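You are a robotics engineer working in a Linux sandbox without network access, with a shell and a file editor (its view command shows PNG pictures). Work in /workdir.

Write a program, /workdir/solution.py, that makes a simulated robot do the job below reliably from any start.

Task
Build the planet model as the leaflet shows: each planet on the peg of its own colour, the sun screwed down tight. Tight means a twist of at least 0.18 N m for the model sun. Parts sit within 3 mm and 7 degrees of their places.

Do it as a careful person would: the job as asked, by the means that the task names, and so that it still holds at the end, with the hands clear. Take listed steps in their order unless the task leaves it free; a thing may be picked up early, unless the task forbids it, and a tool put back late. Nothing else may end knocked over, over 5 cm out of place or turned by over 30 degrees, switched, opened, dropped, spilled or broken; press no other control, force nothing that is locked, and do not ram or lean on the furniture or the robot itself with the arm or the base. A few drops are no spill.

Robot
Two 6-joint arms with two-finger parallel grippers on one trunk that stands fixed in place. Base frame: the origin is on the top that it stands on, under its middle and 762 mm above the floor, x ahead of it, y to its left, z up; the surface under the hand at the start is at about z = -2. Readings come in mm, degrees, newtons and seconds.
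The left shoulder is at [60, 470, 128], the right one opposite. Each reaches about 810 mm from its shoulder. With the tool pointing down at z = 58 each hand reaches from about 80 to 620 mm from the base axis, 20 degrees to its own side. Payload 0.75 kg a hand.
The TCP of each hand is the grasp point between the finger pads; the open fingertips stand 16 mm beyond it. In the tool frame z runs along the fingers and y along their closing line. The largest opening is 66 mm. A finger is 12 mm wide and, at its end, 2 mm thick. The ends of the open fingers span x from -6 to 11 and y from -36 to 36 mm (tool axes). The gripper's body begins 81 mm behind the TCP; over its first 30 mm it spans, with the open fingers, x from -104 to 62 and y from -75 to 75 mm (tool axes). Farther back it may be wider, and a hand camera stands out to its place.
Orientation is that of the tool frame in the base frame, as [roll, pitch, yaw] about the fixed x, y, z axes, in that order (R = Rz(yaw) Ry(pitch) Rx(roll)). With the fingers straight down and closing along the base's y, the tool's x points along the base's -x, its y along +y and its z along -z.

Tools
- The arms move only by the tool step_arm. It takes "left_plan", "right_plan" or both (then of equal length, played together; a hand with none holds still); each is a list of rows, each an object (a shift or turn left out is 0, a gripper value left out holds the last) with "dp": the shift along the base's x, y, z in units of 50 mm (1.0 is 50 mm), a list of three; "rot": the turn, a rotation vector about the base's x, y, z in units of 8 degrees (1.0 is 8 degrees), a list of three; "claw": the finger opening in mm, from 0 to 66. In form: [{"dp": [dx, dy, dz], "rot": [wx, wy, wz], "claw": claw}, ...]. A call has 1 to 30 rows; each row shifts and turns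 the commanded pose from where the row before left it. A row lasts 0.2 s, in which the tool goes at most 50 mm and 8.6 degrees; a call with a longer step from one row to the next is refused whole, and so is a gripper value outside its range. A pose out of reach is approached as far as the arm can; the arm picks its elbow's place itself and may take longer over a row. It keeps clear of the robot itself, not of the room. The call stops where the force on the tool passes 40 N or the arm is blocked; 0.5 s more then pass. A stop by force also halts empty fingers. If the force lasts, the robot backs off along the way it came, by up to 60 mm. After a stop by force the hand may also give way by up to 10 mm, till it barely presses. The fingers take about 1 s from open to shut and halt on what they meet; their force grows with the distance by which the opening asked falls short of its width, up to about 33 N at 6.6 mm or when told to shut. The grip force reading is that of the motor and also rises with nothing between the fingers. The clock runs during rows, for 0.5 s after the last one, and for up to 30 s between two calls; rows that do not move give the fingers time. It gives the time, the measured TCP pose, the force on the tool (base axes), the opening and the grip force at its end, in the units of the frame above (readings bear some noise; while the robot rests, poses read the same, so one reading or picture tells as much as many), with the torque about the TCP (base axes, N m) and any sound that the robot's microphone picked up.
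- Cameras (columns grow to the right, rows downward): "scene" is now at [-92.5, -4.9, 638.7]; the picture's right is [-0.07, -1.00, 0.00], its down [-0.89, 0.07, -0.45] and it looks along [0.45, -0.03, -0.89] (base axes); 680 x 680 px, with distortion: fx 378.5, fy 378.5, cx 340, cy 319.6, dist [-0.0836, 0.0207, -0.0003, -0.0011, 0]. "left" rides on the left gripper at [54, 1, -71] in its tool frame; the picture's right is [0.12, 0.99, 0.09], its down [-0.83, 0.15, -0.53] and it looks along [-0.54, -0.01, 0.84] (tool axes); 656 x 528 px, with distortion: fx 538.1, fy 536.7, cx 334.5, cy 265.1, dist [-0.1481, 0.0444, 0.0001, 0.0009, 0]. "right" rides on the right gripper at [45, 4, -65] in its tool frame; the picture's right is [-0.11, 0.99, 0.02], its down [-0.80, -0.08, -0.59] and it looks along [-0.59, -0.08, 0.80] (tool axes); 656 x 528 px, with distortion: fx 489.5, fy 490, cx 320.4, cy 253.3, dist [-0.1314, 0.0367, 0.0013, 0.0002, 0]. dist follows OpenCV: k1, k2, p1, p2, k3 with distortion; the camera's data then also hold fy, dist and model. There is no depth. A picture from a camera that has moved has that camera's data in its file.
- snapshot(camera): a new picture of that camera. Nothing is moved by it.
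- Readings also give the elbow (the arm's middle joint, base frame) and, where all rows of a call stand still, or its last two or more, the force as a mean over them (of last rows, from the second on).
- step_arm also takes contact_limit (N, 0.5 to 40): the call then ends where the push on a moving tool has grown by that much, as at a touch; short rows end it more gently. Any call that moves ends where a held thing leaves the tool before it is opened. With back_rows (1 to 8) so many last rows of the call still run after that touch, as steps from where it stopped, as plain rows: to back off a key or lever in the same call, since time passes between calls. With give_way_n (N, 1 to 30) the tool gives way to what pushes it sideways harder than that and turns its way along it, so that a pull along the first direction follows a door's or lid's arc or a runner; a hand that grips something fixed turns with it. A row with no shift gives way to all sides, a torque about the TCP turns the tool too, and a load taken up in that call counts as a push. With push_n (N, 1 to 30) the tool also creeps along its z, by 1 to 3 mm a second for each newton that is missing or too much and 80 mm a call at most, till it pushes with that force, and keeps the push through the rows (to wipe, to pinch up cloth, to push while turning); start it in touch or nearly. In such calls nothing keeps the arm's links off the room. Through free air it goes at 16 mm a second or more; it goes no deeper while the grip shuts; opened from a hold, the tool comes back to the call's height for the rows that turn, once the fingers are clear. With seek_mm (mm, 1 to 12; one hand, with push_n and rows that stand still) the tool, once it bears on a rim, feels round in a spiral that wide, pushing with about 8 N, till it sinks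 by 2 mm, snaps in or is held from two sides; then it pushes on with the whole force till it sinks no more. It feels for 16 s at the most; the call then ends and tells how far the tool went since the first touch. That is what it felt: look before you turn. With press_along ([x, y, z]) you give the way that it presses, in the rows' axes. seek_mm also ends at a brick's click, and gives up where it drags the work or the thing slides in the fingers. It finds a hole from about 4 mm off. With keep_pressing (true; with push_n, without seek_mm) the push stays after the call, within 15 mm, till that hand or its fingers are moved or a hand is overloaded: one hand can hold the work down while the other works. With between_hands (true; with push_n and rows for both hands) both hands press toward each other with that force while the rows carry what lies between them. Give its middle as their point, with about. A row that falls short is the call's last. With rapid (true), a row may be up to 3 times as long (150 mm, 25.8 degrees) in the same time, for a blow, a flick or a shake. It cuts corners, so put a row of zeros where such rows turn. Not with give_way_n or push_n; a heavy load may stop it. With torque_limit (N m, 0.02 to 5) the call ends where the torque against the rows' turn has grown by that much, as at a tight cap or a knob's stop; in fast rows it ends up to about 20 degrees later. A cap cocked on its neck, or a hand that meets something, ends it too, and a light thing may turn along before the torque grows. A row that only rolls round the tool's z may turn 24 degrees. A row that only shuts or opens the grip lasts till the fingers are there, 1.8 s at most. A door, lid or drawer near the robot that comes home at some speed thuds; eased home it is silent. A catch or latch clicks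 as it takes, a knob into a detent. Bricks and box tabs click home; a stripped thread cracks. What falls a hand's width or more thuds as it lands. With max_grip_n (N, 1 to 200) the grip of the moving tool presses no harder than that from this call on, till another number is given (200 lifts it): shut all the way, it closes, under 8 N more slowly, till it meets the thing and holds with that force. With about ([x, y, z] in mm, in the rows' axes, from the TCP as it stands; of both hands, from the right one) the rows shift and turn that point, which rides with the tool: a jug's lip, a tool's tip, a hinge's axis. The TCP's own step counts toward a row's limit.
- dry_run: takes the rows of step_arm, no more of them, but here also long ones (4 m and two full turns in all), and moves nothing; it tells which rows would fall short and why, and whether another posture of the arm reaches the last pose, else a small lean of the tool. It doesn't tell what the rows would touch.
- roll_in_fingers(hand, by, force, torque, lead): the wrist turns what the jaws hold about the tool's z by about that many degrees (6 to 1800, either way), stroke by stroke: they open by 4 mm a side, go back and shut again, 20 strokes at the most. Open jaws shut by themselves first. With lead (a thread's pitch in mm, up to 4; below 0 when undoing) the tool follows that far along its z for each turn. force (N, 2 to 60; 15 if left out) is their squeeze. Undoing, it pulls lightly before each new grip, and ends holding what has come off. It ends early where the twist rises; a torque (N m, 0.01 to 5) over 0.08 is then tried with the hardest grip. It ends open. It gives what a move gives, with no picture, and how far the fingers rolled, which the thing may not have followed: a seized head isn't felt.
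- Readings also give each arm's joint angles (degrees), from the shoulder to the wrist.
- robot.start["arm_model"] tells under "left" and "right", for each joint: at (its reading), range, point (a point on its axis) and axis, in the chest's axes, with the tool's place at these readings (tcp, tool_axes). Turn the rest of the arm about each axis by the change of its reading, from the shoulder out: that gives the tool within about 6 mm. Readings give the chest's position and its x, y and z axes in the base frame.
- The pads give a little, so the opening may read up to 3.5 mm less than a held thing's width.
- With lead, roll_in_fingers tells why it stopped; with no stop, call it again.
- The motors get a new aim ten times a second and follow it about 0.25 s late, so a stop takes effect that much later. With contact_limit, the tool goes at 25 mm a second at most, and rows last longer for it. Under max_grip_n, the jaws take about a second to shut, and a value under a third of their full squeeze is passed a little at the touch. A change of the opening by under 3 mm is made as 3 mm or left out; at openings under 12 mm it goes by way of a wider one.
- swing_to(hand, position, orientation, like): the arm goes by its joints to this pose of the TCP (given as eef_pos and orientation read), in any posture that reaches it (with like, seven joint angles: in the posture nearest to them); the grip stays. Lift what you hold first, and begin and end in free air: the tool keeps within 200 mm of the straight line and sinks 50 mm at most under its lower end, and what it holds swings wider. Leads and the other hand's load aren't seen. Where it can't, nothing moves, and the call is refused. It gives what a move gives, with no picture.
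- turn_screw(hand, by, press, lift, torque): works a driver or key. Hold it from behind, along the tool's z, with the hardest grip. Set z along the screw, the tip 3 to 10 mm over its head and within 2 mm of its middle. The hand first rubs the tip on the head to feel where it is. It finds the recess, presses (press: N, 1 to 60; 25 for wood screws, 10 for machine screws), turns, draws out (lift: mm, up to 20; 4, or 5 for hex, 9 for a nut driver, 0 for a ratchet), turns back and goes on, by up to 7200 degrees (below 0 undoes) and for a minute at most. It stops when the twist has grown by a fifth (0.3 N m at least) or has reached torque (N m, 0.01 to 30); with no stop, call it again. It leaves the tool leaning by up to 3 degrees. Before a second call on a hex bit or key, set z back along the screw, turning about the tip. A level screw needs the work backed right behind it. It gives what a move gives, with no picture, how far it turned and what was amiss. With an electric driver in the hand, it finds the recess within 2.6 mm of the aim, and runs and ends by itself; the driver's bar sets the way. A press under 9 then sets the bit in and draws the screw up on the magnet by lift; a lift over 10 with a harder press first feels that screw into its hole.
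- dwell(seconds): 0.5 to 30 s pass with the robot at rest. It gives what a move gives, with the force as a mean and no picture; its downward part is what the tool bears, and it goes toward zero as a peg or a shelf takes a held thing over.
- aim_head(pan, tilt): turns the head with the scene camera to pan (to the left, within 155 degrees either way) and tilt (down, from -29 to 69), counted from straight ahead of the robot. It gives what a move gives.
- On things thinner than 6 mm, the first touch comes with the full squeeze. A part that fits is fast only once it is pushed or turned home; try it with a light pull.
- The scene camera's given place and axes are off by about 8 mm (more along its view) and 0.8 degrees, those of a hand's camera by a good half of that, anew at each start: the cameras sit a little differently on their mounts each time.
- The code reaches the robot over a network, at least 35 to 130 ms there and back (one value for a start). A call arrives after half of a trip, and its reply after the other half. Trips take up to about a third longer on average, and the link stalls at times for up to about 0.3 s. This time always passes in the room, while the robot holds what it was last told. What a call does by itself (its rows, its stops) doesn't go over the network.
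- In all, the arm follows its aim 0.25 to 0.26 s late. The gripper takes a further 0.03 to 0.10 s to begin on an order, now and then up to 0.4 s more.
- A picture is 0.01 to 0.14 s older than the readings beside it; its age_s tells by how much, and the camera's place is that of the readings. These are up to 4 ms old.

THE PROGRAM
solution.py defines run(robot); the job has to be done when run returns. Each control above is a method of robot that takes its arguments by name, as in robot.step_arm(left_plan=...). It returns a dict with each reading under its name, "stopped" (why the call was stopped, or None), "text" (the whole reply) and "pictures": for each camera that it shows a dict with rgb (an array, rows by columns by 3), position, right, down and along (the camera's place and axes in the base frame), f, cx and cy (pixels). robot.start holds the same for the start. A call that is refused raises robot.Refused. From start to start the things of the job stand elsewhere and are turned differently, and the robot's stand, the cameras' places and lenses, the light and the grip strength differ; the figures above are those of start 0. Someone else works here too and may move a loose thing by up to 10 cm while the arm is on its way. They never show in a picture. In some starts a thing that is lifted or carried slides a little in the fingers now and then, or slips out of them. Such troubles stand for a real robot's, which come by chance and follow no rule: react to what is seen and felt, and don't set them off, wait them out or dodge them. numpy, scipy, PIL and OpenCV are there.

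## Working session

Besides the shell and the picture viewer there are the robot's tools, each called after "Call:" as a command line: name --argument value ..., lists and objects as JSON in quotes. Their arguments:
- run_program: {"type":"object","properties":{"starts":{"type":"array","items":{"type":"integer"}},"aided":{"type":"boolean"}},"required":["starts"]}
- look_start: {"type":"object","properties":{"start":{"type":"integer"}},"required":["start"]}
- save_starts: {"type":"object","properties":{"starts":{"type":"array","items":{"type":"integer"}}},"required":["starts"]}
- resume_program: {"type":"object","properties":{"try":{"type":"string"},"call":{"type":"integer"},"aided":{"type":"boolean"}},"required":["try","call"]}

Start 0 reads:
t: 0.0
left_eef_pos: [394.7, 471.0, 202.6]
left_orientation: [179.9, -0.9, 179.9]
left_force: [-0.9, -0.7, -0.3]
left_ft_torque: [-0.01, 0.06, -0.02]
left_gripper_width: 66.0
left_finger_force: 0.1
left_joint angles: [-0.1, -3.9, 0.0, 99.4, -0.1, 85.4, -0.2]
left_elbow: [99.1, 470.0, 430.8]
right_eef_pos: [348.1, -377.7, 323.4]
right_orientation: [-179.9, -0.8, 180.0]
right_force: [0.0, -0.7, -0.2]
right_ft_torque: [0.02, 0.0, 0.02]
right_gripper_width: 66.0
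right_finger_force: 0.0
right_joint angles: [17.7, -7.7, 0.0, 80.2, 0.1, 108.3, 17.6]
right_elbow: [78.0, -464.0, 432.8]
chest position: [0.2, -0.1, 128.0]
chest axes: [[1.0, -0.0003, 0.0], [0.0003, 1.0, 0.0], [0.0, 0.0, 1.0]]
head pan, tilt: [-4.2, 63.1]
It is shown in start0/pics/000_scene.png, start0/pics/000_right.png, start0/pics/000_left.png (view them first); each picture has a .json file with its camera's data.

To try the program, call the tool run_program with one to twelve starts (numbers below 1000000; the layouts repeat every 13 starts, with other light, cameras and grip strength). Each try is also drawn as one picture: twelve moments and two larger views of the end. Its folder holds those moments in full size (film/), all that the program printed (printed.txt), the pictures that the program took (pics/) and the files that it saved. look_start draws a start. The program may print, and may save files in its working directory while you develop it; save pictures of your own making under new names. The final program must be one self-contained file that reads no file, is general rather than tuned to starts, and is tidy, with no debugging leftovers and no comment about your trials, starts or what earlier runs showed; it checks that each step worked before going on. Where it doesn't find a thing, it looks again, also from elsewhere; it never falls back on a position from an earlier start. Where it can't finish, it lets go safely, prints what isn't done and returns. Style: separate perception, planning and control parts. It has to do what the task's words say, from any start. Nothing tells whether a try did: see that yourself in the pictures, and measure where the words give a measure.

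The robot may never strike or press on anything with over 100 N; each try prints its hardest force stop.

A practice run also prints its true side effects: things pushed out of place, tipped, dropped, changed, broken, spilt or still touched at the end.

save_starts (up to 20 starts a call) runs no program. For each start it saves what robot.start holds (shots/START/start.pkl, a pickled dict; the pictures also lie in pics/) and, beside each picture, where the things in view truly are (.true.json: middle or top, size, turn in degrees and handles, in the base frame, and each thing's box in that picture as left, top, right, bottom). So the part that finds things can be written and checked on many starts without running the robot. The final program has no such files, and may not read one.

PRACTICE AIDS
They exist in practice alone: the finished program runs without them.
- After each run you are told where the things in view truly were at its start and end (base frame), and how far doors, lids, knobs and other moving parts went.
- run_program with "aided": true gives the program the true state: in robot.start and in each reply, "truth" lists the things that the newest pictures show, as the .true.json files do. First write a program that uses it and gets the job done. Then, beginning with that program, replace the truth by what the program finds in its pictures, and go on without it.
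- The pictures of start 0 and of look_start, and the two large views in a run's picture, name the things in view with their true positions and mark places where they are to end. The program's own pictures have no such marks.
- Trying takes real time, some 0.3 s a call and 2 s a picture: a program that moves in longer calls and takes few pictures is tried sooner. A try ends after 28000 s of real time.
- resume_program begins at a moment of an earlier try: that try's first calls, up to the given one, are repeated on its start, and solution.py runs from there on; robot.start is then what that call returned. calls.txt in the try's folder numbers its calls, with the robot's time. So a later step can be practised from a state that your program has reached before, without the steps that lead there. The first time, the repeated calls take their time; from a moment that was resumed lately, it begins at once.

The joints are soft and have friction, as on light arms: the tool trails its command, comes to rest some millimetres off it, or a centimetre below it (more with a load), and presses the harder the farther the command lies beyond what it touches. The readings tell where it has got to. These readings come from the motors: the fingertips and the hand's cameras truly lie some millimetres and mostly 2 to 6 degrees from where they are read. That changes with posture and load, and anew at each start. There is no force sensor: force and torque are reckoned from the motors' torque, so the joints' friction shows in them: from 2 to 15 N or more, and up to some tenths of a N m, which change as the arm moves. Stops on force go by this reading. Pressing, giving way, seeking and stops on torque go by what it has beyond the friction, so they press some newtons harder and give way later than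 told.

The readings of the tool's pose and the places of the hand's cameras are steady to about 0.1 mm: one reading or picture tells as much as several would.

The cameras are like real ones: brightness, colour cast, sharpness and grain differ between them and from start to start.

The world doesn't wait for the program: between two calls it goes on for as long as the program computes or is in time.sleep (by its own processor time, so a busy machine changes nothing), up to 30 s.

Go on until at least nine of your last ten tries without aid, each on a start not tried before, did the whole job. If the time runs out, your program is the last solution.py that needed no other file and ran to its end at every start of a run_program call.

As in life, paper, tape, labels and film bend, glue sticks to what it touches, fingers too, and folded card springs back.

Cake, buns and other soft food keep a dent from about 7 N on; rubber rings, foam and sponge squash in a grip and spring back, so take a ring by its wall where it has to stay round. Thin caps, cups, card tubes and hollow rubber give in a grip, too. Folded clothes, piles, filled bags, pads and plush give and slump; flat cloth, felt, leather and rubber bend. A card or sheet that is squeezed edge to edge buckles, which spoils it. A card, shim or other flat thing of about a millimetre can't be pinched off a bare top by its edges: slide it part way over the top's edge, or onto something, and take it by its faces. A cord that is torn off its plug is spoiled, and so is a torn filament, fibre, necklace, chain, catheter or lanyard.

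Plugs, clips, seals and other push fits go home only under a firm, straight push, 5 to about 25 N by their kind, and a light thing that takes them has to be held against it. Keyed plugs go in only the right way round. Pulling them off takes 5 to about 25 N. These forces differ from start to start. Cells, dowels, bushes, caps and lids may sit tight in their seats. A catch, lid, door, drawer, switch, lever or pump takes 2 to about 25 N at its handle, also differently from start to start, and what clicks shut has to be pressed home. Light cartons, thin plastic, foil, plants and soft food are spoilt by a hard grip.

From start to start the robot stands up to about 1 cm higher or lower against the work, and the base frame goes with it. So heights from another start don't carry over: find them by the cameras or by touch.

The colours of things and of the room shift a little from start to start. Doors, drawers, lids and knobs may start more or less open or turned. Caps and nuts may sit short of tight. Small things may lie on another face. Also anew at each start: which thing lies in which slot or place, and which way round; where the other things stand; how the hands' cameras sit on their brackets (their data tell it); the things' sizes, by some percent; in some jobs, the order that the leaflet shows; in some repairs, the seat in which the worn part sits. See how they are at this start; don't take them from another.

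```bash
cd /workdir && ls -laR . | head -50 && cat start0/pics/*.json && nproc && free -g && python3 -c "import cv2, scipy, numpy; print(cv2.__version__, scipy.__version__, numpy.__version__)"
```

```text
.:
total 16
drwxr-xr-x  4 agent agent 4096 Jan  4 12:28 .
drwxr-xr-x 22 root  root  4096 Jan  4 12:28 ..
drwxr-xr-x  2 agent agent 4096 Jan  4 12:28 pics
drwxr-xr-x  3 agent agent 4096 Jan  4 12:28 start0

./pics:
total 8
drwxr-xr-x 2 agent agent 4096 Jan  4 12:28 .
drwxr-xr-x 4 agent agent 4096 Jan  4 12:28 ..

./start0:
total 12
drwxr-xr-x 3 agent agent 4096 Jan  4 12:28 .
drwxr-xr-x 4 agent agent 4096 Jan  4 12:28 ..
drwxr-xr-x 2 agent agent 4096 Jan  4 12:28 pics

./start0/pics:
total 1540
drwxr-xr-x 2 agent agent   4096 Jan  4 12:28 .
drwxr-xr-x 3 agent agent   4096 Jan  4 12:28 ..
-rw-r--r-- 1 agent agent    271 Jan  1  1970 000_left.json
-rw-r--r-- 1 agent agent 493984 Jan  1  1970 000_left.png
-rw-r--r-- 1 agent agent    276 Jan  1  1970 000_right.json
-rw-r--r-- 1 agent agent 417351 Jan  1  1970 000_right.png
-rw-r--r-- 1 agent agent    274 Jan  1  1970 000_scene.json
-rw-r--r-- 1 agent agent 641930 Jan  1  1970 000_scene.png
{"position": [340.3, 471.1, 273.8], "right": [-0.1236, 0.9889, -0.0836], "down": [0.841, 0.1491, 0.52], "along": [0.5266, -0.006, -0.8501], "f": 538.1, "cx": 334.5, "cy": 265.1, "fy": 536.7, "dist": [-0.1481, 0.0444, 0.0001, 0.0009, 0], "model": "radial", "age_s": 0.028}{"position": [305.0, -372.8, 389.1], "right": [0.1071, 0.9939, -0.0238], "down": [0.8096, -0.0733, 0.5824], "along": [0.5772, -0.0816, -0.8126], "f": 489.5, "cx": 320.4, "cy": 253.3, "fy": 490.0, "dist": [-0.1314, 0.0367, 0.0013, 0.0002, 0], "model": "radial", "age_s": 0.016}{"position": [-92.5, -4.9, 638.7], "right": [-0.0729, -0.9973, 0.0], "down": [-0.8897, 0.065, -0.4519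], "along": [0.4507, -0.0329, -0.8921], "f": 378.5, "cx": 340.0, "cy": 319.6, "fy": 378.5, "dist": [-0.0836, 0.0207, -0.0003, -0.0011, 0], "model": "radial", "age_s": 0.031}2
               total        used        free      shared  buff/cache   available
Mem:               3           0           3           0           0           3
Swap:              0           0           0
4.12.0 1.16.1 2.3.5
```

View /workdir/start0/pics/000_scene.png

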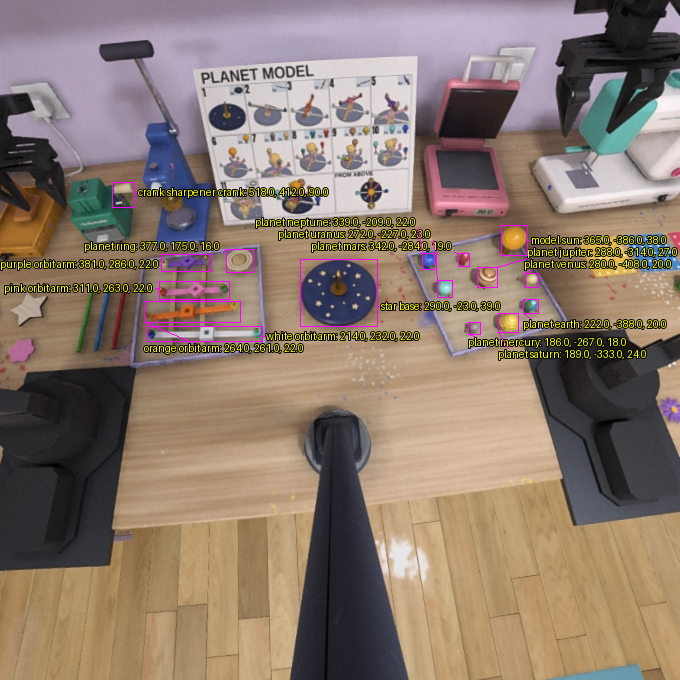

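View /workdir/start0/pics/000_right.png

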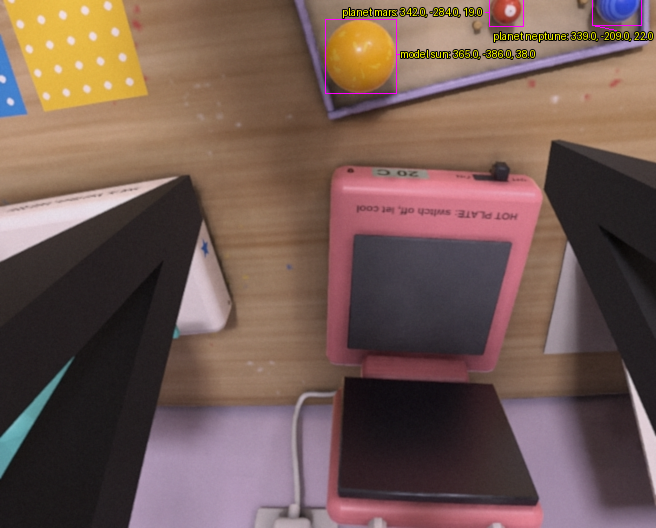

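View /workdir/start0/pics/000_left.png

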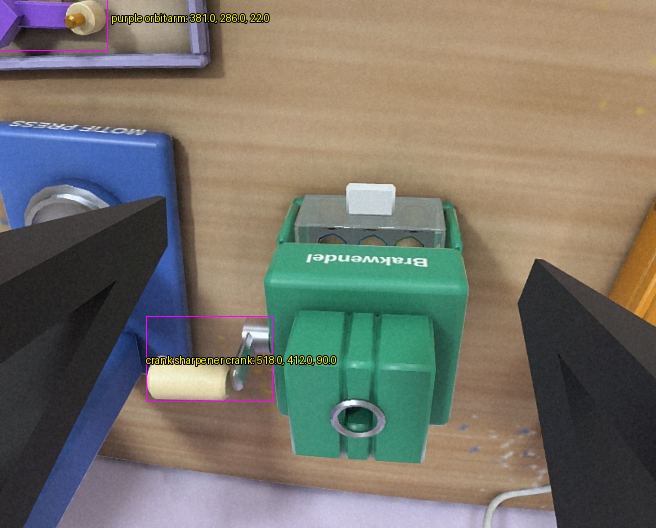

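Call:
save_starts --starts '[0,1,2,3,4,5,6,7,8,9,10,11,12]'

```text
shots/0: start.pkl, pics/000_scene.true.json, pics/000_right.true.json, pics/000_left.true.json
shots/1: start.pkl, pics/000_scene.true.json, pics/000_right.true.json, pics/000_left.true.json
shots/2: start.pkl, pics/000_scene.true.json, pics/000_right.true.json, pics/000_left.true.json
shots/3: start.pkl, pics/000_scene.true.json, pics/000_right.true.json, pics/000_left.true.json
shots/4: start.pkl, pics/000_scene.true.json, pics/000_right.true.json, pics/000_left.true.json
shots/5: start.pkl, pics/000_scene.true.json, pics/000_right.true.json, pics/000_left.true.json
shots/6: start.pkl, pics/000_scene.true.json, pics/000_right.true.json, pics/000_left.true.json
shots/7: start.pkl, pics/000_scene.true.json, pics/000_right.true.json, pics/000_left.true.json
shots/8: start.pkl, pics/000_scene.true.json, pics/000_right.true.json, pics/000_left.true.json
shots/9: start.pkl, pics/000_scene.true.json, pics/000_right.true.json, pics/000_left.true.json
shots/10: start.pkl, pics/000_scene.true.json, pics/000_right.true.json, pics/000_left.true.json
shots/11: start.pkl, pics/000_scene.true.json, pics/000_right.true.json, pics/000_left.true.json
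shots/12: start.pkl, pics/000_scene.true.json, pics/000_right.true.json, pics/000_left.true.json
```

```bash
cd /workdir && ls -R shots | head -40; python3 -c "
from PIL import Image
im=Image.open('start0/pics/000_scene.png').crop((180,45,430,235)).resize((1250,950),Image.LANCZOS); im.save('/tmp/a.png')"
```

```text
shots:
0
1
10
11
12
2
3
4
5
6
7
8
9

shots/0:
pics
start.pkl

shots/0/pics:
000_left.json
000_left.png
000_left.true.json
000_right.json
000_right.png
000_right.true.json
000_scene.json
000_scene.png
000_scene.true.json

shots/1:
pics
start.pkl

shots/1/pics:
000_left.json
000_left.png
000_left.true.json
000_right.json
000_right.png
```

```bash
cd /workdir && cat shots/0/pics/000_scene.true.json; echo; python3 -c "
import pickle
d=pickle.load(open('shots/0/start.pkl','rb'))
for k,v in d.items():
    if k=='pictures':
        for c,p in v.items(): print(c,{kk:(vv if kk!='rgb' else vv.shape) for kk,vv in p.items()})
    else: print(k,':',v)
from PIL import Image
im=Image.fromarray(d['pictures']['scene']['rgb']).crop((180,45,430,235)).resize((1250,950),Image.LANCZOS); im.save('/tmp/a.png')
"
```

```text
{"time_s": 0.0, "things": [{"name": "star base", "centre": [290.0, -23.0, 39.0], "size": [148.0, 148.0, 81.0], "yaw": -55.0, "tilt": 0, "foot_top_z": [-2.0, 79.0], "box": [300, 259, 377, 326]}, {"name": "white orbit arm", "centre": [214.0, 232.0, 22.0], "size": [210.0, 24.0, 22.0], "yaw": 89.0, "tilt": 4, "foot_top_z": [3.0, 41.0], "box": [147, 326, 262, 341]}, {"name": "orange orbit arm", "centre": [264.0, 261.0, 22.0], "size": [181.0, 24.0, 22.0], "yaw": -86.0, "tilt": 0, "foot_top_z": [11.0, 33.0], "box": [144, 301, 240, 322]}, {"name": "pink orbit arm", "centre": [311.0, 263.0, 22.0], "size": [137.0, 34.0, 22.0], "yaw": 89.0, "tilt": 0, "foot_top_z": [11.0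, 33.0], "box": [159, 281, 229, 299]}, {"name": "purple orbit arm", "centre": [381.0, 286.0, 22.0], "size": [104.0, 34.0, 22.0], "yaw": 90.0, "tilt": 0, "foot_top_z": [11.0, 33.0], "box": [161, 254, 211, 271]}, {"name": "planet mercury", "centre": [186.0, -267.0, 18.0], "size": [18.0, 18.0, 29.0], "yaw": 18.0, "tilt": 0, "foot_top_z": [3.0, 32.0], "box": [468, 322, 480, 334]}, {"name": "planet venus", "centre": [280.0, -408.0, 20.0], "size": [22.0, 22.0, 33.0], "yaw": -91.0, "tilt": 0, "foot_top_z": [3.0, 36.0], "box": [524, 273, 538, 287]}, {"name": "planet earth", "centre": [222.0, -388.0, 20.0], "size": [23.0, 23.0, 34.0], "yaw": -110.0, "tilt": 0, "foot_top_z": [3.0, 37.0], "box": [523, 299, 538, 313]}, {"name": "planet mars", "centre": [342.0, -284.0, 19.0], "size": [20.0, 20.0, 31.0], "yaw": -68.0, "tilt": 0, "foot_top_z": [3.0, 34.0], "box": [458, 253, 469, 266]}, {"name": "planet jupiter", "centre": [288.0, -314.0, 27.0], "size": [38.0, 38.0, 48.0], "yaw": 134.0, "tilt": 0, "foot_top_z": [3.0, 52.0], "box": [477, 267, 497, 287]}, {"name": "planet saturn", "centre": [189.0, -333.0, 24.0], "size": [37.0, 37.0, 41.0], "yaw": 173.0, "tilt": 0, "foot_top_z": [3.0, 45.0], "box": [498, 313, 518, 332]}, {"name": "planet uranus", "centre": [272.0, -227.0, 23.0], "size": [28.0, 28.0, 39.0], "yaw": 22.0, "tilt": 0, "foot_top_z": [3.0, 42.0], "box": [437, 280, 452, 297]}, {"name": "planet neptune", "centre": [339.0, -209.0, 22.0], "size": [27.0, 27.0, 38.0], "yaw": 119.0, "tilt": 0, "foot_top_z": [3.0, 41.0], "box": [422, 253, 436, 269]}, {"name": "planet ring", "centre": [377.0, 175.0, 16.0], "size": [53.0, 53.0, 6.0], "yaw": -79.0, "tilt": 0, "foot_top_z": [13.0, 19.0], "box": [226, 249, 253, 272]}, {"name": "model sun", "centre": [365.0, -386.0, 38.0], "size": [47.0, 47.0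, 69.0], "yaw": 50.0, "tilt": 0, "foot_top_z": [3.0, 72.0], "box": [501, 225, 527, 255]}, {"name": "crank sharpener crank", "centre": [518.0, 412.0, 90.0], "handles": [[519.0, 402.0, 102.0]], "moves": "turns", "axis": [-0.1, 1.0, 0.0], "pivot": [516.0, 435.0, 67.0], "now": -0.0, "shut_open": [0.0, 360.0], "box": [112, 182, 134, 207]}]}
stopped : None
text : t: 0.0
left_eef_pos: [394.7, 471.0, 202.6]
left_orientation: [179.9, -0.9, 179.9]
left_force: [-0.9, -0.7, -0.3]
left_ft_torque: [-0.01, 0.06, -0.02]
left_gripper_width: 66.0
left_finger_force: 0.1
left_joint angles: [-0.1, -3.9, 0.0, 99.4, -0.1, 85.4, -0.2]
left_elbow: [99.1, 470.0, 430.8]
right_eef_pos: [348.1, -377.7, 323.4]
right_orientation: [-179.9, -0.8, 180.0]
right_force: [0.0, -0.7, -0.2]
right_ft_torque: [0.02, 0.0, 0.02]
right_gripper_width: 66.0
right_finger_force: 0.0
right_joint angles: [17.7, -7.7, 0.0, 80.2, 0.1, 108.3, 17.6]
right_elbow: [78.0, -464.0, 432.8]
chest position: [0.2, -0.1, 128.0]
chest axes: [[1.0, -0.0003, 0.0], [0.0003, 1.0, 0.0], [0.0, 0.0, 1.0]]
head pan, tilt: [-4.2, 63.1]
t : 0.0
left_eef_pos : [394.7, 471.0, 202.6]
left_orientation : [179.9, -0.9, 179.9]
left_force : [-0.9, -0.7, -0.3]
left_ft_torque : [-0.01, 0.06, -0.02]
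left_gripper_width : 66.0
left_finger_force : 0.1
left_joint angles : [-0.1, -3.9, 0.0, 99.4, -0.1, 85.4, -0.2]
left_elbow : [99.1, 470.0, 430.8]
right_eef_pos : [348.1, -377.7, 323.4]
right_orientation : [-179.9, -0.8, 180.0]
right_force : [0.0, -0.7, -0.2]
right_ft_torque : [0.02, 0.0, 0.02]
right_gripper_width : 66.0
right_finger_force : 0.0
right_joint angles : [17.7, -7.7, 0.0, 80.2, 0.1, 108.3, 17.6]
right_elbow : [78.0, -464.0, 432.8]
chest position : [0.2, -0.1, 128.0]
chest axes : [[1.0, -0.0003, 0.0], [0.0003, 1.0, 0.0], [0.0, 0.0, 1.0]]
head pan, tilt : [-4.2, 63.1]
scene {'position': array([-92.5,  -4.9, 638.7]), 'right': array([-0.0729, -0.9973,  0.    ]), 'down': array([-0.8897,  0.065 , -0.4519]), 'along': array([ 0.4507, -0.0329, -0.8921]), 'f': 378.5, 'cx': 340.0, 'cy': 319.6, 'fy': 378.5, 'dist': array([-0.0836,  0.0207, -0.0003, -0.0011,  0.    ]), 'model': 'radial', 'age_s': 0.031, 'rgb': (680, 680, 3)}
right {'position': array([ 305. , -372.8,  389.1]), 'right': array([ 0.1071,  0.9939, -0.0238]), 'down': array([ 0.8096, -0.0733,  0.5824]), 'along': array([ 0.5772, -0.0816, -0.8126]), 'f': 489.5, 'cx': 320.4, 'cy': 253.3, 'fy': 490.0, 'dist': array([-0.1314,  0.0367,  0.0013,  0.0002,  0.    ]), 'model': 'radial', 'age_s': 0.016, 'rgb': (528, 656, 3)}
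left {'position': array([340.3, 471.1, 273.8]), 'right': array([-0.1236,  0.9889, -0.0836]), 'down': array([0.841 , 0.1491, 0.52  ]), 'along': array([ 0.5266, -0.006 , -0.8501]), 'f': 538.1, 'cx': 334.5, 'cy': 265.1, 'fy': 536.7, 'dist': array([-1.481e-01,  4.440e-02,  1.000e-04,  9.000e-04,  0.000e+00]), 'model': 'radial', 'age_s': 0.028, 'rgb': (528, 656, 3)}
arm_model : {'left': {'at': [-0.11, -3.88, 0.0, 99.43, -0.14, 85.35, -0.25], 'range': [[-175.0, 175.0], [-104.0, 70.0], [0.0, 0.0], [2.0, 178.0], [-175.0, 175.0], [-105.0, 126.0], [-175.0, 175.0]], 'point': [[60.0, 470.0, -48.0], [60.0, 470.0, 0.0], [60.0, 470.0, 0.0], [99.1, 470.1, 303.4], [298.2, 470.5, 284.0], [397.7, 470.7, 274.4], [396.0, 470.9, 169.6]], 'axis': [[0.0, 0.0, -1.0], [-0.002, 1.0, 0.0], [0.0, 0.0, 0.0], [-0.002, 1.0, 0.0], [-0.9953, -0.002, 0.0967], [-0.0017, 1.0, 0.0025], [0.0158, -0.0025, 0.9999]], 'slides': [False, False, False, False, False, False, False], 'tcp': [394.6, 471.2, 74.6], 'tool_axes': [[-0.9999, 0.0017, 0.015], [0.0018, 1.0, 0.0024], [-0.015, 0.0025, -0.9999]]}, 'right': {'at': [17.71, -7.68, 0.0, 80.23, 0.13, 108.27, 17.65], 'range': [[-175.0, 175.0], [-104.0, 70.0], [0.0, 0.0], [2.0, 178.0], [-175.0, 175.0], [-105.0, 126.0], [-175.0, 175.0]], 'point': [[60.0, -470.0, -48.0], [60.0, -470.0, 0.0], [60.0, -470.0, 0.0], [78.0, -464.2, 305.3], [259.8, -406.2, 365.3], [350.7, -377.2, 395.2], [349.2, -377.4, 290.5]], 'axis': [[0.0, 0.0, 1.0], [-0.3042, 0.9526, 0.0], [0.0, 0.0, 0.0], [-0.3042, 0.9526, 0.0], [0.9088, 0.2902, 0.2998], [-0.3048, 0.9524, 0.0021], [-0.0143, -0.0024, -0.9999]], 'slides': [False, False, False, False, False, False, False], 'tcp': [347.9, -377.7, 195.5], 'tool_axes': [[-0.9999, -0.0009, 0.0135], [-0.001, 1.0, -0.0024], [-0.0135, -0.0024, -0.9999]]}}
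```

View /tmp/a.png

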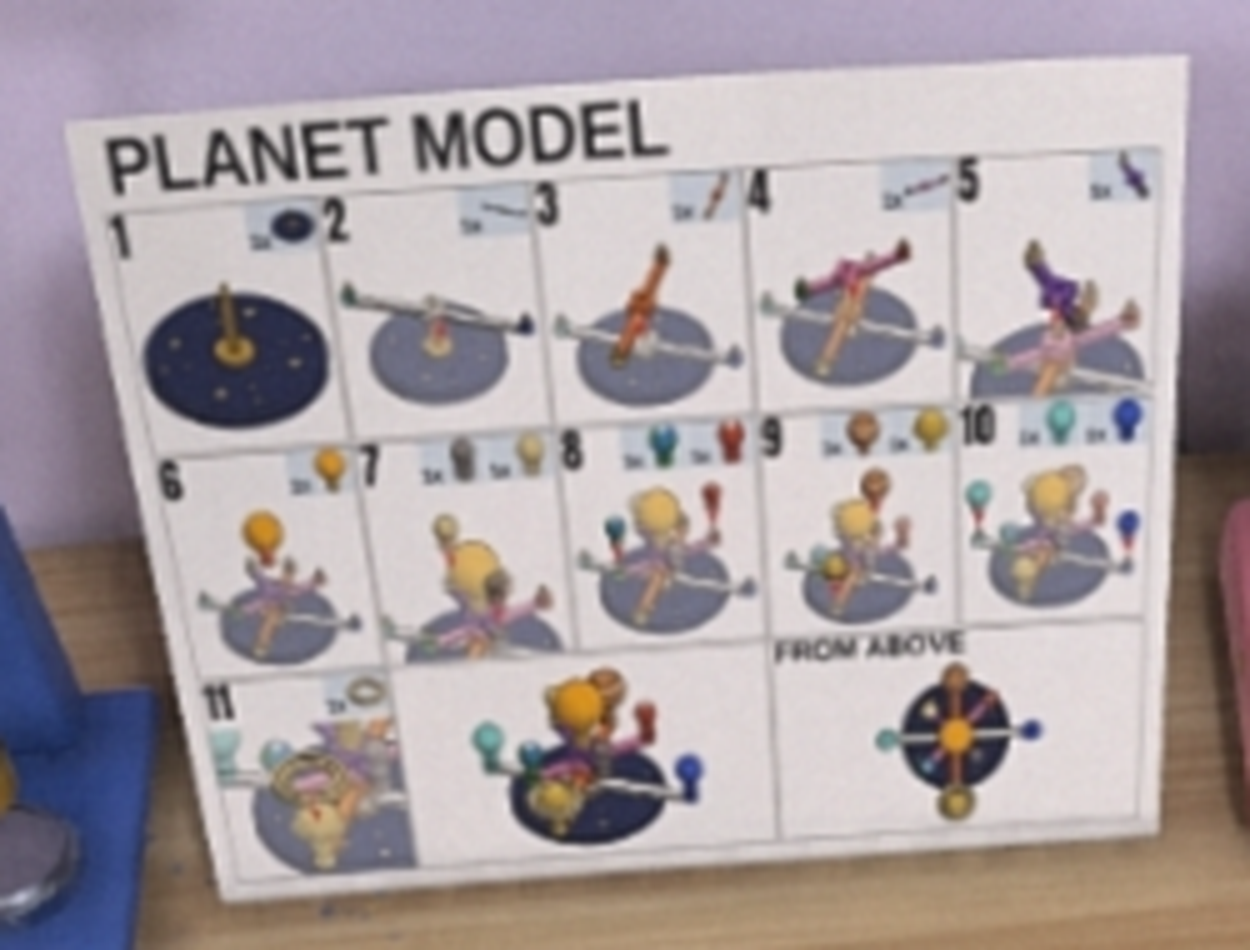

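```bash
cd /workdir && cat > /tmp/m.py <<'E'
import pickle,json
from PIL import Image
W=Image.new('RGB',(1360,4*420))
for s in range(13):
    d=pickle.load(open(f'shots/{s}/start.pkl','rb'))
    t=json.load(open(f'shots/{s}/pics/000_scene.true.json'))
    print('---',s,d['left_eef_pos'],d['right_eef_pos'],d['head pan, tilt'],d['chest position'],d['chest axes'][0],d['pictures']['scene']['position'],[ (c,p['rgb'].shape,p['f']) for c,p in d['pictures'].items()])
    for x in t['things']:
        if 'size' in x: print('   ',x['name'],x['centre'],x['size'],x['yaw'],x['tilt'],x['foot_top_z'])
E
python3 /tmp/m.py > /tmp/all.txt; grep -E "^---|star base|white|purple|ring|sun" /tmp/all.txt
python3 - <<'E'
import pickle
from PIL import Image
for k in range(2):
    W=Image.new('RGB',(1360,3*420))
    for i in range(6):
        s=1+k*6+i
        d=pickle.load(open(f'/workdir/shots/{s}/start.pkl','rb'))
        W.paste(Image.fromarray(d['pictures']['scene']['rgb']).crop((0,0,680,420)),((i%2)*680,(i//2)*420))
    W.save(f'/tmp/m{k}.png')
E
```

```text
--- 0 [394.7, 471.0, 202.6] [348.1, -377.7, 323.4] [-4.2, 63.1] [0.2, -0.1, 128.0] [1.0, -0.0003, 0.0] [-92.5  -4.9 638.7] [('scene', (680, 680, 3), 378.5), ('right', (528, 656, 3), 489.5), ('left', (528, 656, 3), 538.1)]
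    star base [290.0, -23.0, 39.0] [148.0, 148.0, 81.0] -55.0 0 [-2.0, 79.0]
    white orbit arm [214.0, 232.0, 22.0] [210.0, 24.0, 22.0] 89.0 4 [3.0, 41.0]
    purple orbit arm [381.0, 286.0, 22.0] [104.0, 34.0, 22.0] 90.0 0 [11.0, 33.0]
    planet ring [377.0, 175.0, 16.0] [53.0, 53.0, 6.0] -79.0 0 [13.0, 19.0]
    model sun [365.0, -386.0, 38.0] [47.0, 47.0, 69.0] 50.0 0 [3.0, 72.0]
--- 1 [396.2, 469.9, 275.2] [306.7, -468.7, 280.8] [-13.1, 58.0] [0.0, -0.1, 127.8] [1.0, 0.0001, 0.0] [-87.4 -16.9 645.1] [('scene', (680, 680, 3), 366.7), ('right', (528, 656, 3), 480.7), ('left', (528, 656, 3), 521.7)]
    star base [294.0, -115.0, 37.0] [145.0, 145.0, 79.0] -69.0 0 [-3.0, 76.0]
    white orbit arm [262.0, 175.0, 21.0] [206.0, 23.0, 21.0] 88.0 0 [10.0, 32.0]
    purple orbit arm [427.0, 177.0, 21.0] [102.0, 33.0, 21.0] -119.0 0 [10.0, 32.0]
    planet ring [427.0, 83.0, 15.0] [52.0, 52.0, 6.0] 82.0 0 [13.0, 18.0]
    model sun [361.0, -477.0, 36.0] [47.0, 47.0, 68.0] 119.0 0 [2.0, 70.0]
--- 2 [395.7, 469.4, 257.7] [296.3, -341.4, 262.7] [-10.8, 65.0] [-0.0, 0.1, 127.9] [1.0, 0.0002, 0.0] [-96.1 -12.1 636.5] [('scene', (680, 680, 3), 359.9), ('right', (528, 656, 3), 504.8), ('left', (528, 656, 3), 439.2)]
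    star base [292.0, -87.0, 33.0] [144.0, 144.0, 79.0] -71.0 0 [-7.0, 72.0]
    white orbit arm [232.0, 183.0, 18.0] [204.0, 23.0, 21.0] 84.0 0 [7.0, 28.0]
    purple orbit arm [396.0, 193.0, 18.0] [101.0, 33.0, 21.0] 124.0 0 [7.0, 28.0]
    planet ring [370.0, 93.0, 12.0] [52.0, 52.0, 6.0] -73.0 0 [9.0, 15.0]
    model sun [382.0, -444.0, 32.0] [46.0, 46.0, 67.0] 88.0 0 [-2.0, 65.0]
--- 3 [394.8, 469.4, 202.6] [306.4, -285.2, 321.5] [-4.4, 56.1] [-0.2, 0.0, 127.9] [1.0, 0.0003, 0.0] [-83.4  -5.9 647.6] [('scene', (680, 680, 3), 379.6), ('right', (528, 656, 3), 487.1), ('left', (528, 656, 3), 520.0)]
    star base [355.0, -3.0, 39.0] [144.0, 144.0, 79.0] -80.0 0 [-1.0, 78.0]
    white orbit arm [210.0, 218.0, 23.0] [205.0, 23.0, 21.0] 89.0 0 [12.0, 33.0]
    purple orbit arm [384.0, 239.0, 23.0] [101.0, 33.0, 21.0] -96.0 0 [12.0, 33.0]
    planet ring [376.0, 146.0, 17.0] [52.0, 52.0, 6.0] 85.0 0 [14.0, 20.0]
    model sun [474.0, -380.0, 38.0] [46.0, 46.0, 67.0] 64.0 0 [4.0, 71.0]
--- 4 [395.2, 470.3, 249.2] [347.2, -459.3, 254.3] [-14.7, 48.3] [0.0, 0.1, 128.1] [1.0, 0.0, 0.0] [-77.3 -21.6 658.6] [('scene', (680, 680, 3), 377.8), ('right', (528, 656, 3), 490.0), ('left', (528, 656, 3), 490.1)]
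    star base [312.0, -92.0, 39.0] [147.0, 147.0, 80.0] -102.0 0 [-1.0, 79.0]
    white orbit arm [266.0, 149.0, 22.0] [209.0, 24.0, 22.0] 93.0 0 [11.0, 33.0]
    purple orbit arm [407.0, 171.0, 22.0] [103.0, 33.0, 22.0] 119.0 0 [11.0, 33.0]
    planet ring [410.0, 70.0, 16.0] [53.0, 53.0, 6.0] 79.0 0 [13.0, 19.0]
    model sun [408.0, -460.0, 38.0] [47.0, 47.0, 69.0] 24.0 0 [3.0, 72.0]
--- 5 [396.5, 471.1, 292.5] [317.8, -411.7, 297.8] [-11.4, 51.3] [0.1, -0.1, 128.0] [1.0, 0.0003, 0.0] [-79.3 -16.3 654.2] [('scene', (680, 680, 3), 298.3), ('right', (528, 656, 3), 559.1), ('left', (528, 656, 3), 521.5)]
    star base [338.0, -100.0, 31.0] [141.0, 141.0, 77.0] -127.0 0 [-7.0, 70.0]
    white orbit arm [256.0, 170.0, 15.0] [201.0, 23.0, 21.0] -96.0 0 [5.0, 26.0]
    purple orbit arm [408.0, 176.0, 15.0] [99.0, 32.0, 21.0] -96.0 0 [5.0, 26.0]
    planet ring [397.0, 77.0, 10.0] [51.0, 51.0, 6.0] -96.0 0 [7.0, 13.0]
    model sun [379.0, -461.0, 30.0] [45.0, 45.0, 66.0] -86.0 0 [-3.0, 63.0]
--- 6 [395.1, 469.4, 252.2] [262.1, -369.4, 257.2] [-10.8, 45.1] [0.2, -0.0, 128.1] [1.0, 0.0, 0.0] [-73.  -16.6 663.5] [('scene', (680, 680, 3), 365.9), ('right', (528, 656, 3), 444.4), ('left', (528, 656, 3), 532.7)]
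    star base [365.0, -123.0, 37.0] [148.0, 148.0, 81.0] -114.0 0 [-4.0, 77.0]
    white orbit arm [275.0, 165.0, 20.0] [210.0, 24.0, 22.0] -92.0 0 [10.0, 31.0]
    purple orbit arm [429.0, 183.0, 20.0] [104.0, 33.0, 22.0] 87.0 0 [10.0, 31.0]
    planet ring [427.0, 72.0, 15.0] [53.0, 53.0, 6.0] 108.0 0 [12.0, 18.0]
    model sun [247.0, -381.0, 36.0] [47.0, 47.0, 69.0] 154.0 0 [1.0, 70.0]
--- 7 [287.9, 8.9, 227.4] [270.9, -319.1, 334.8] [-10.1, 61.8] [0.0, -0.0, 128.0] [1.0, 0.0004, 0.0] [-91.6 -12.1 640.2] [('scene', (680, 680, 3), 282.9), ('right', (528, 656, 3), 493.9), ('left', (528, 656, 3), 488.8)]
    star base [289.0, -9.0, 38.0] [150.0, 150.0, 82.0] -71.0 0 [-3.0, 79.0]
    white orbit arm [211.0, 214.0, 22.0] [213.0, 24.0, 22.0] 100.0 0 [11.0, 33.0]
    purple orbit arm [363.0, 268.0, 22.0] [105.0, 34.0, 22.0] -84.0 0 [11.0, 33.0]
    planet ring [384.0, 159.0, 16.0] [54.0, 54.0, 6.0] 87.0 0 [13.0, 19.0]
    model sun [434.0, -408.0, 37.0] [48.0, 48.0, 70.0] -17.0 0 [2.0, 72.0]
--- 8 [396.0, 469.4, 265.9] [312.6, -475.7, 271.6] [-10.5, 59.5] [-0.1, -0.2, 127.9] [1.0, 0.0, 0.0] [-88.8 -13.2 643.1] [('scene', (680, 680, 3), 321.3), ('right', (528, 656, 3), 435.1), ('left', (528, 656, 3), 483.2)]
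    star base [347.0, -97.0, 36.0] [145.0, 145.0, 79.0] -65.0 0 [-3.0, 76.0]
    white orbit arm [244.0, 176.0, 20.0] [206.0, 23.0, 21.0] 101.0 4 [2.0, 39.0]
    purple orbit arm [416.0, 216.0, 20.0] [101.0, 33.0, 21.0] 83.0 0 [10.0, 31.0]
    planet ring [413.0, 117.0, 15.0] [52.0, 52.0, 6.0] -74.0 0 [12.0, 18.0]
    model sun [395.0, -414.0, 35.0] [46.0, 46.0, 68.0] -168.0 0 [2.0, 69.0]
--- 9 [397.0, 469.1, 290.2] [318.8, -269.7, 297.2] [-7.3, 51.2] [-0.0, 0.2, 128.1] [1.0, -0.0003, 0.0] [-78.2 -10.5 654.4] [('scene', (680, 680, 3), 332.2), ('right', (528, 656, 3), 473.8), ('left', (528, 656, 3), 474.9)]
    star base [334.0, -37.0, 36.0] [147.0, 147.0, 80.0] -87.0 0 [-4.0, 76.0]
    white orbit arm [245.0, 210.0, 19.0] [208.0, 23.0, 22.0] 100.0 0 [9.0, 30.0]
    purple orbit arm [410.0, 263.0, 19.0] [103.0, 33.0, 22.0] 114.0 0 [9.0, 30.0]
    planet ring [418.0, 157.0, 13.0] [53.0, 53.0, 6.0] -77.0 0 [11.0, 16.0]
    model sun [425.0, -438.0, 35.0] [47.0, 47.0, 68.0] -110.0 0 [1.0, 70.0]
--- 10 [395.7, 469.9, 259.8] [362.9, -414.6, 264.6] [-6.7, 59.7] [-0.1, 0.0, 128.1] [1.0, -0.0001, 0.0] [-88.3  -8.4 642.9] [('scene', (680, 680, 3), 334.0), ('right', (528, 656, 3), 506.1), ('left', (528, 656, 3), 464.7)]
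    star base [331.0, -76.0, 31.0] [142.0, 142.0, 78.0] -117.0 0 [-8.0, 70.0]
    white orbit arm [234.0, 205.0, 17.0] [202.0, 23.0, 21.0] 93.0 0 [6.0, 27.0]
    purple orbit arm [402.0, 239.0, 17.0] [99.0, 32.0, 21.0] 93.0 0 [6.0, 27.0]
    planet ring [409.0, 127.0, 11.0] [51.0, 51.0, 6.0] -78.0 0 [8.0, 14.0]
    model sun [387.0, -399.0, 30.0] [45.0, 45.0, 66.0] -52.0 0 [-3.0, 63.0]
--- 11 [394.9, 469.7, 202.6] [307.3, -284.0, 333.3] [-5.0, 56.3] [0.1, -0.0, 127.8] [1.0, 0.0, 0.0] [-83.8  -6.7 647.3] [('scene', (680, 680, 3), 412.5), ('right', (528, 656, 3), 466.0), ('left', (528, 656, 3), 452.6)]
    star base [350.0, -88.0, 31.0] [146.0, 146.0, 80.0] -97.0 0 [-8.0, 71.0]
    white orbit arm [241.0, 149.0, 15.0] [207.0, 23.0, 21.0] 99.0 4 [-4.0, 33.0]
    purple orbit arm [418.0, 180.0, 15.0] [102.0, 33.0, 21.0] -107.0 0 [4.0, 26.0]
    planet ring [406.0, 75.0, 9.0] [53.0, 53.0, 6.0] 76.0 0 [6.0, 12.0]
    model sun [433.0, -378.0, 30.0] [47.0, 47.0, 68.0] 93.0 0 [-4.0, 65.0]
--- 12 [286.7, 25.1, 224.1] [332.5, -389.9, 291.0] [-8.3, 58.5] [-0.1, -0.1, 128.2] [1.0, 0.0, 0.0] [-86.9 -10.7 644.4] [('scene', (680, 680, 3), 318.0), ('right', (528, 656, 3), 489.8), ('left', (528, 656, 3), 528.6)]
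    star base [367.0, -35.0, 37.0] [143.0, 143.0, 78.0] -110.0 0 [-2.0, 76.0]
    white orbit arm [264.0, 198.0, 20.0] [203.0, 23.0, 21.0] 78.0 0 [9.0, 31.0]
    purple orbit arm [414.0, 256.0, 20.0] [100.0, 32.0, 21.0] 78.0 0 [10.0, 31.0]
    planet ring [421.0, 126.0, 15.0] [51.0, 51.0, 6.0] 71.0 0 [12.0, 17.0]
    model sun [425.0, -390.0, 36.0] [46.0, 46.0, 67.0] 79.0 0 [2.0, 69.0]
```

View /tmp/m0.png

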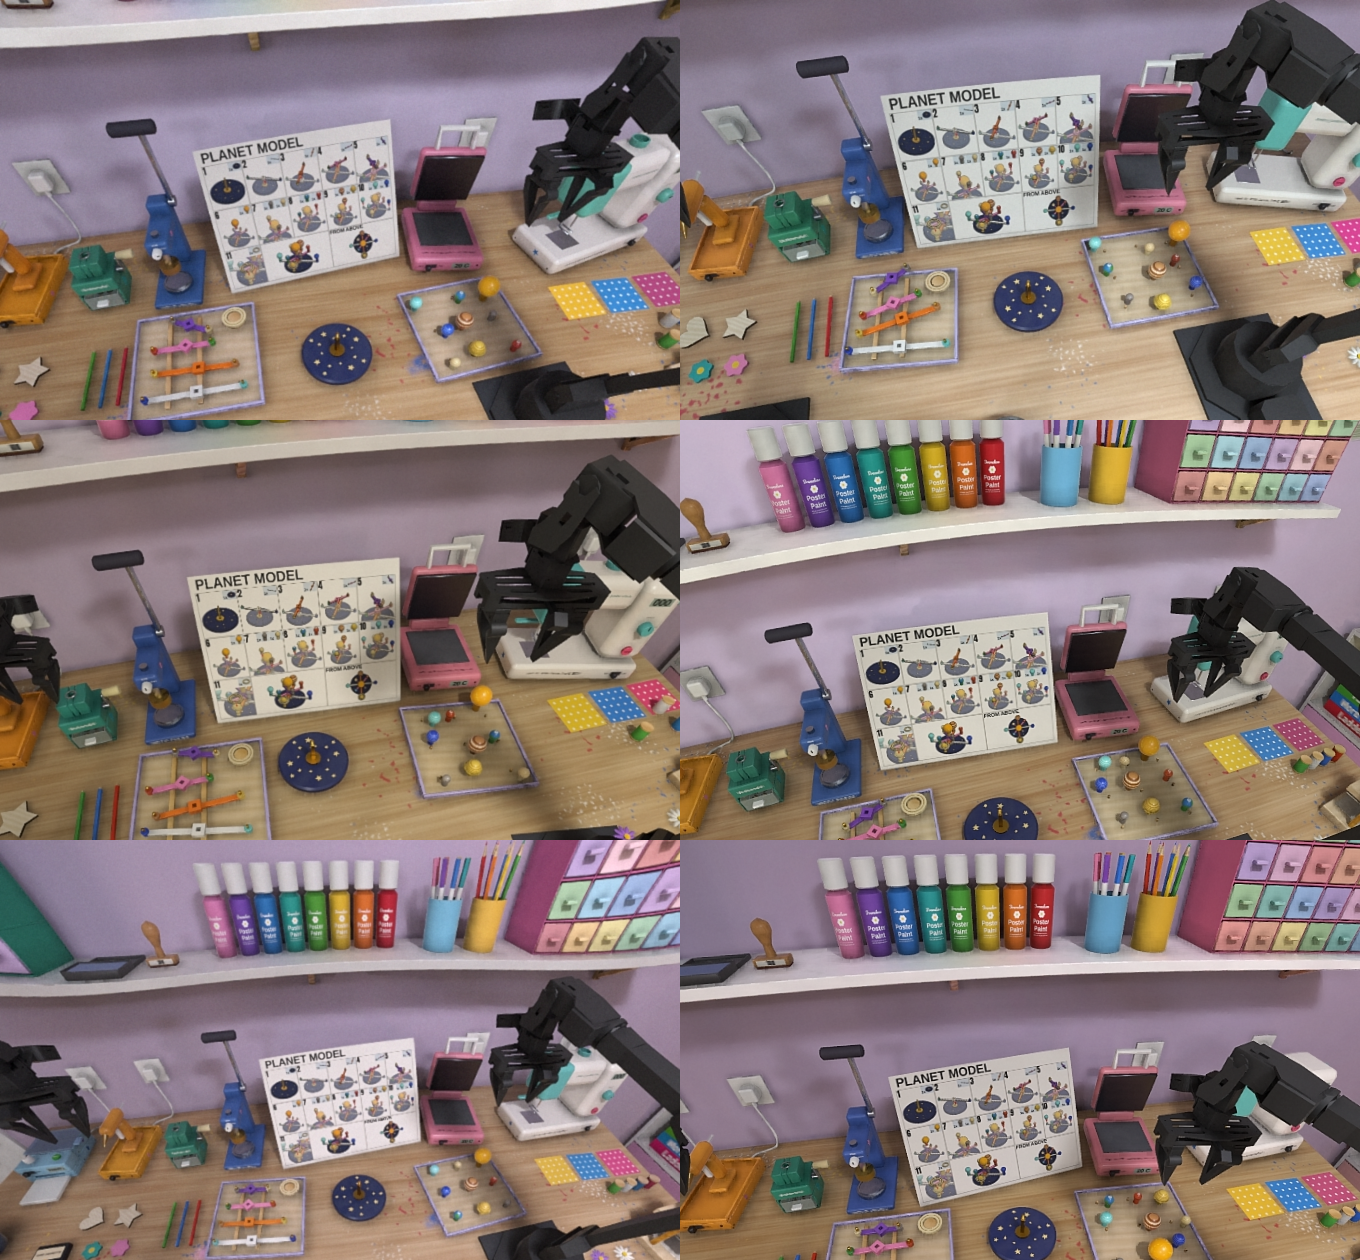

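View /tmp/m1.png

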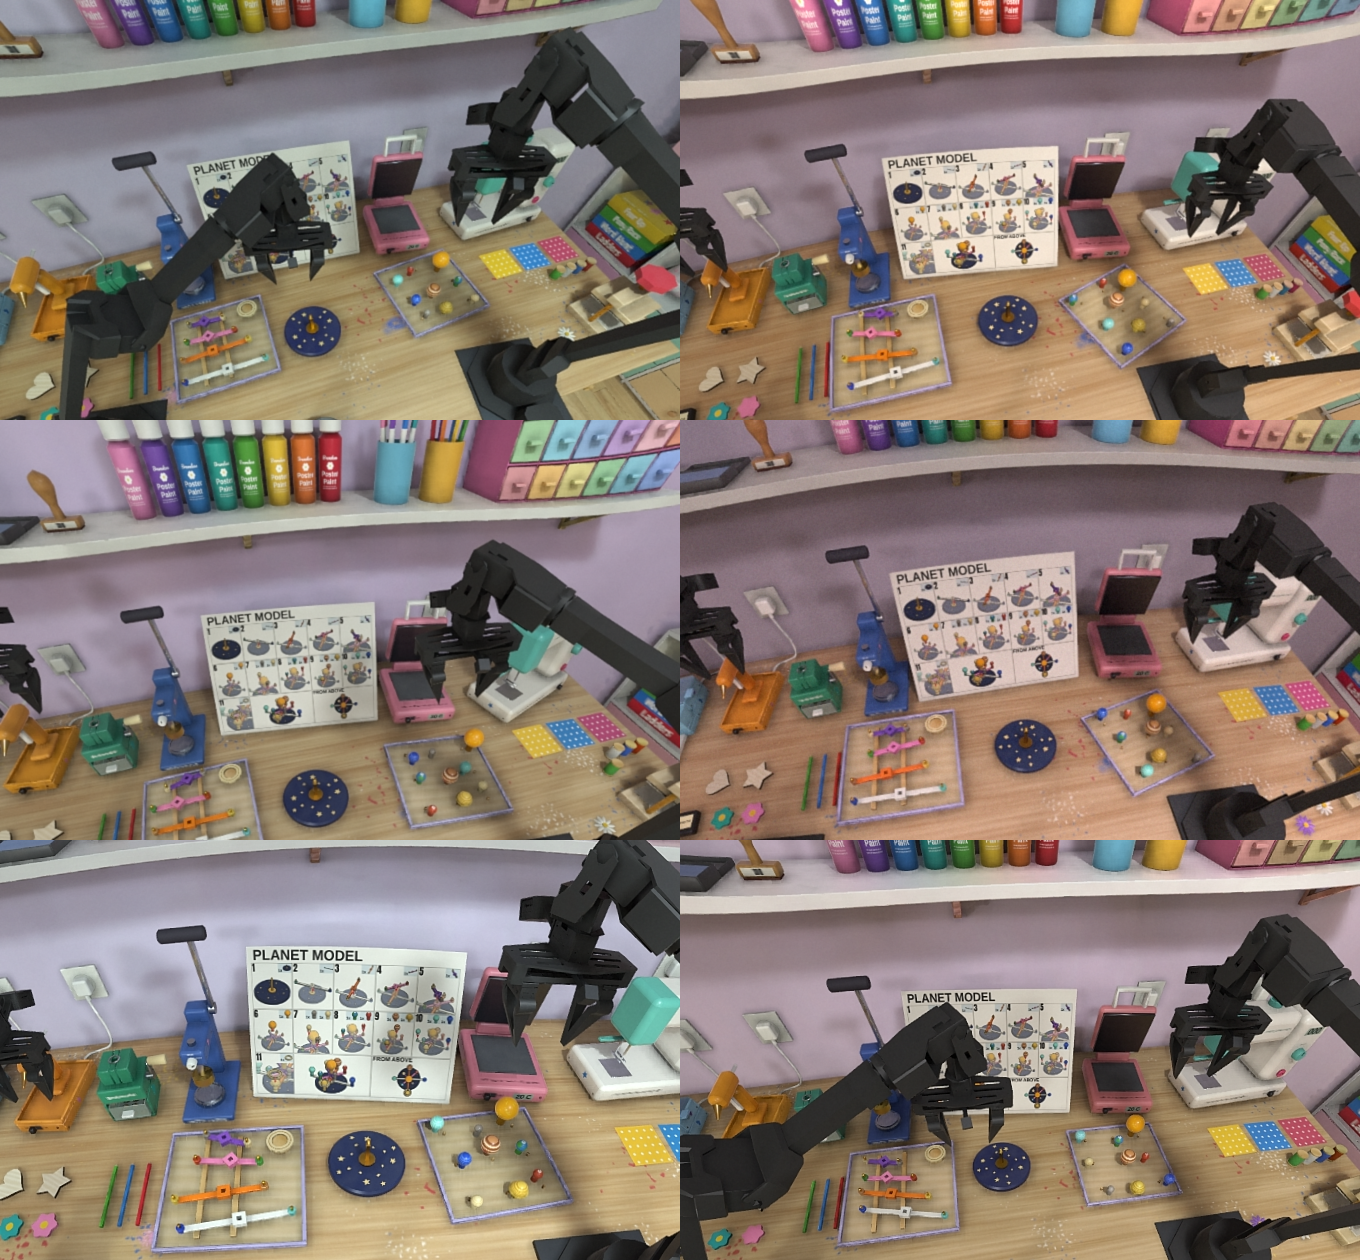

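Call:
look_start --start 11

```text
t: 0.0
left_eef_pos: [394.9, 469.7, 202.6]
left_orientation: [179.9, -0.9, -180.0]
left_force: [0.0, -0.8, -0.3]
left_ft_torque: [-0.04, -0.01, -0.01]
left_gripper_width: 65.9
left_finger_force: 0.0
left_joint angles: [0.1, -3.8, 0.0, 99.4, -0.1, 85.4, 0.1]
left_elbow: [98.9, 469.9, 430.9]
right_eef_pos: [307.3, -284.0, 333.3]
right_orientation: [-179.4, -0.7, -179.9]
right_force: [0.4, 0.2, 0.2]
right_ft_torque: [-0.02, 0.01, -0.01]
right_gripper_width: 65.9
right_finger_force: 0.1
right_joint angles: [37.0, -5.6, 0.0, 76.0, 0.0, 110.5, 36.8]
right_elbow: [83.9, -452.2, 432.0]
chest position: [0.1, -0.0, 127.8]
chest axes: [[1.0, 0.0, 0.0], [0.0, 1.0, 0.0], [0.0, 0.0, 1.0]]
head pan, tilt: [-5.0, 56.3]
pictures: runs/002_start11/pics/000_scene.png, runs/002_start11/pics/000_right.png, runs/002_start11/pics/000_left.png
```

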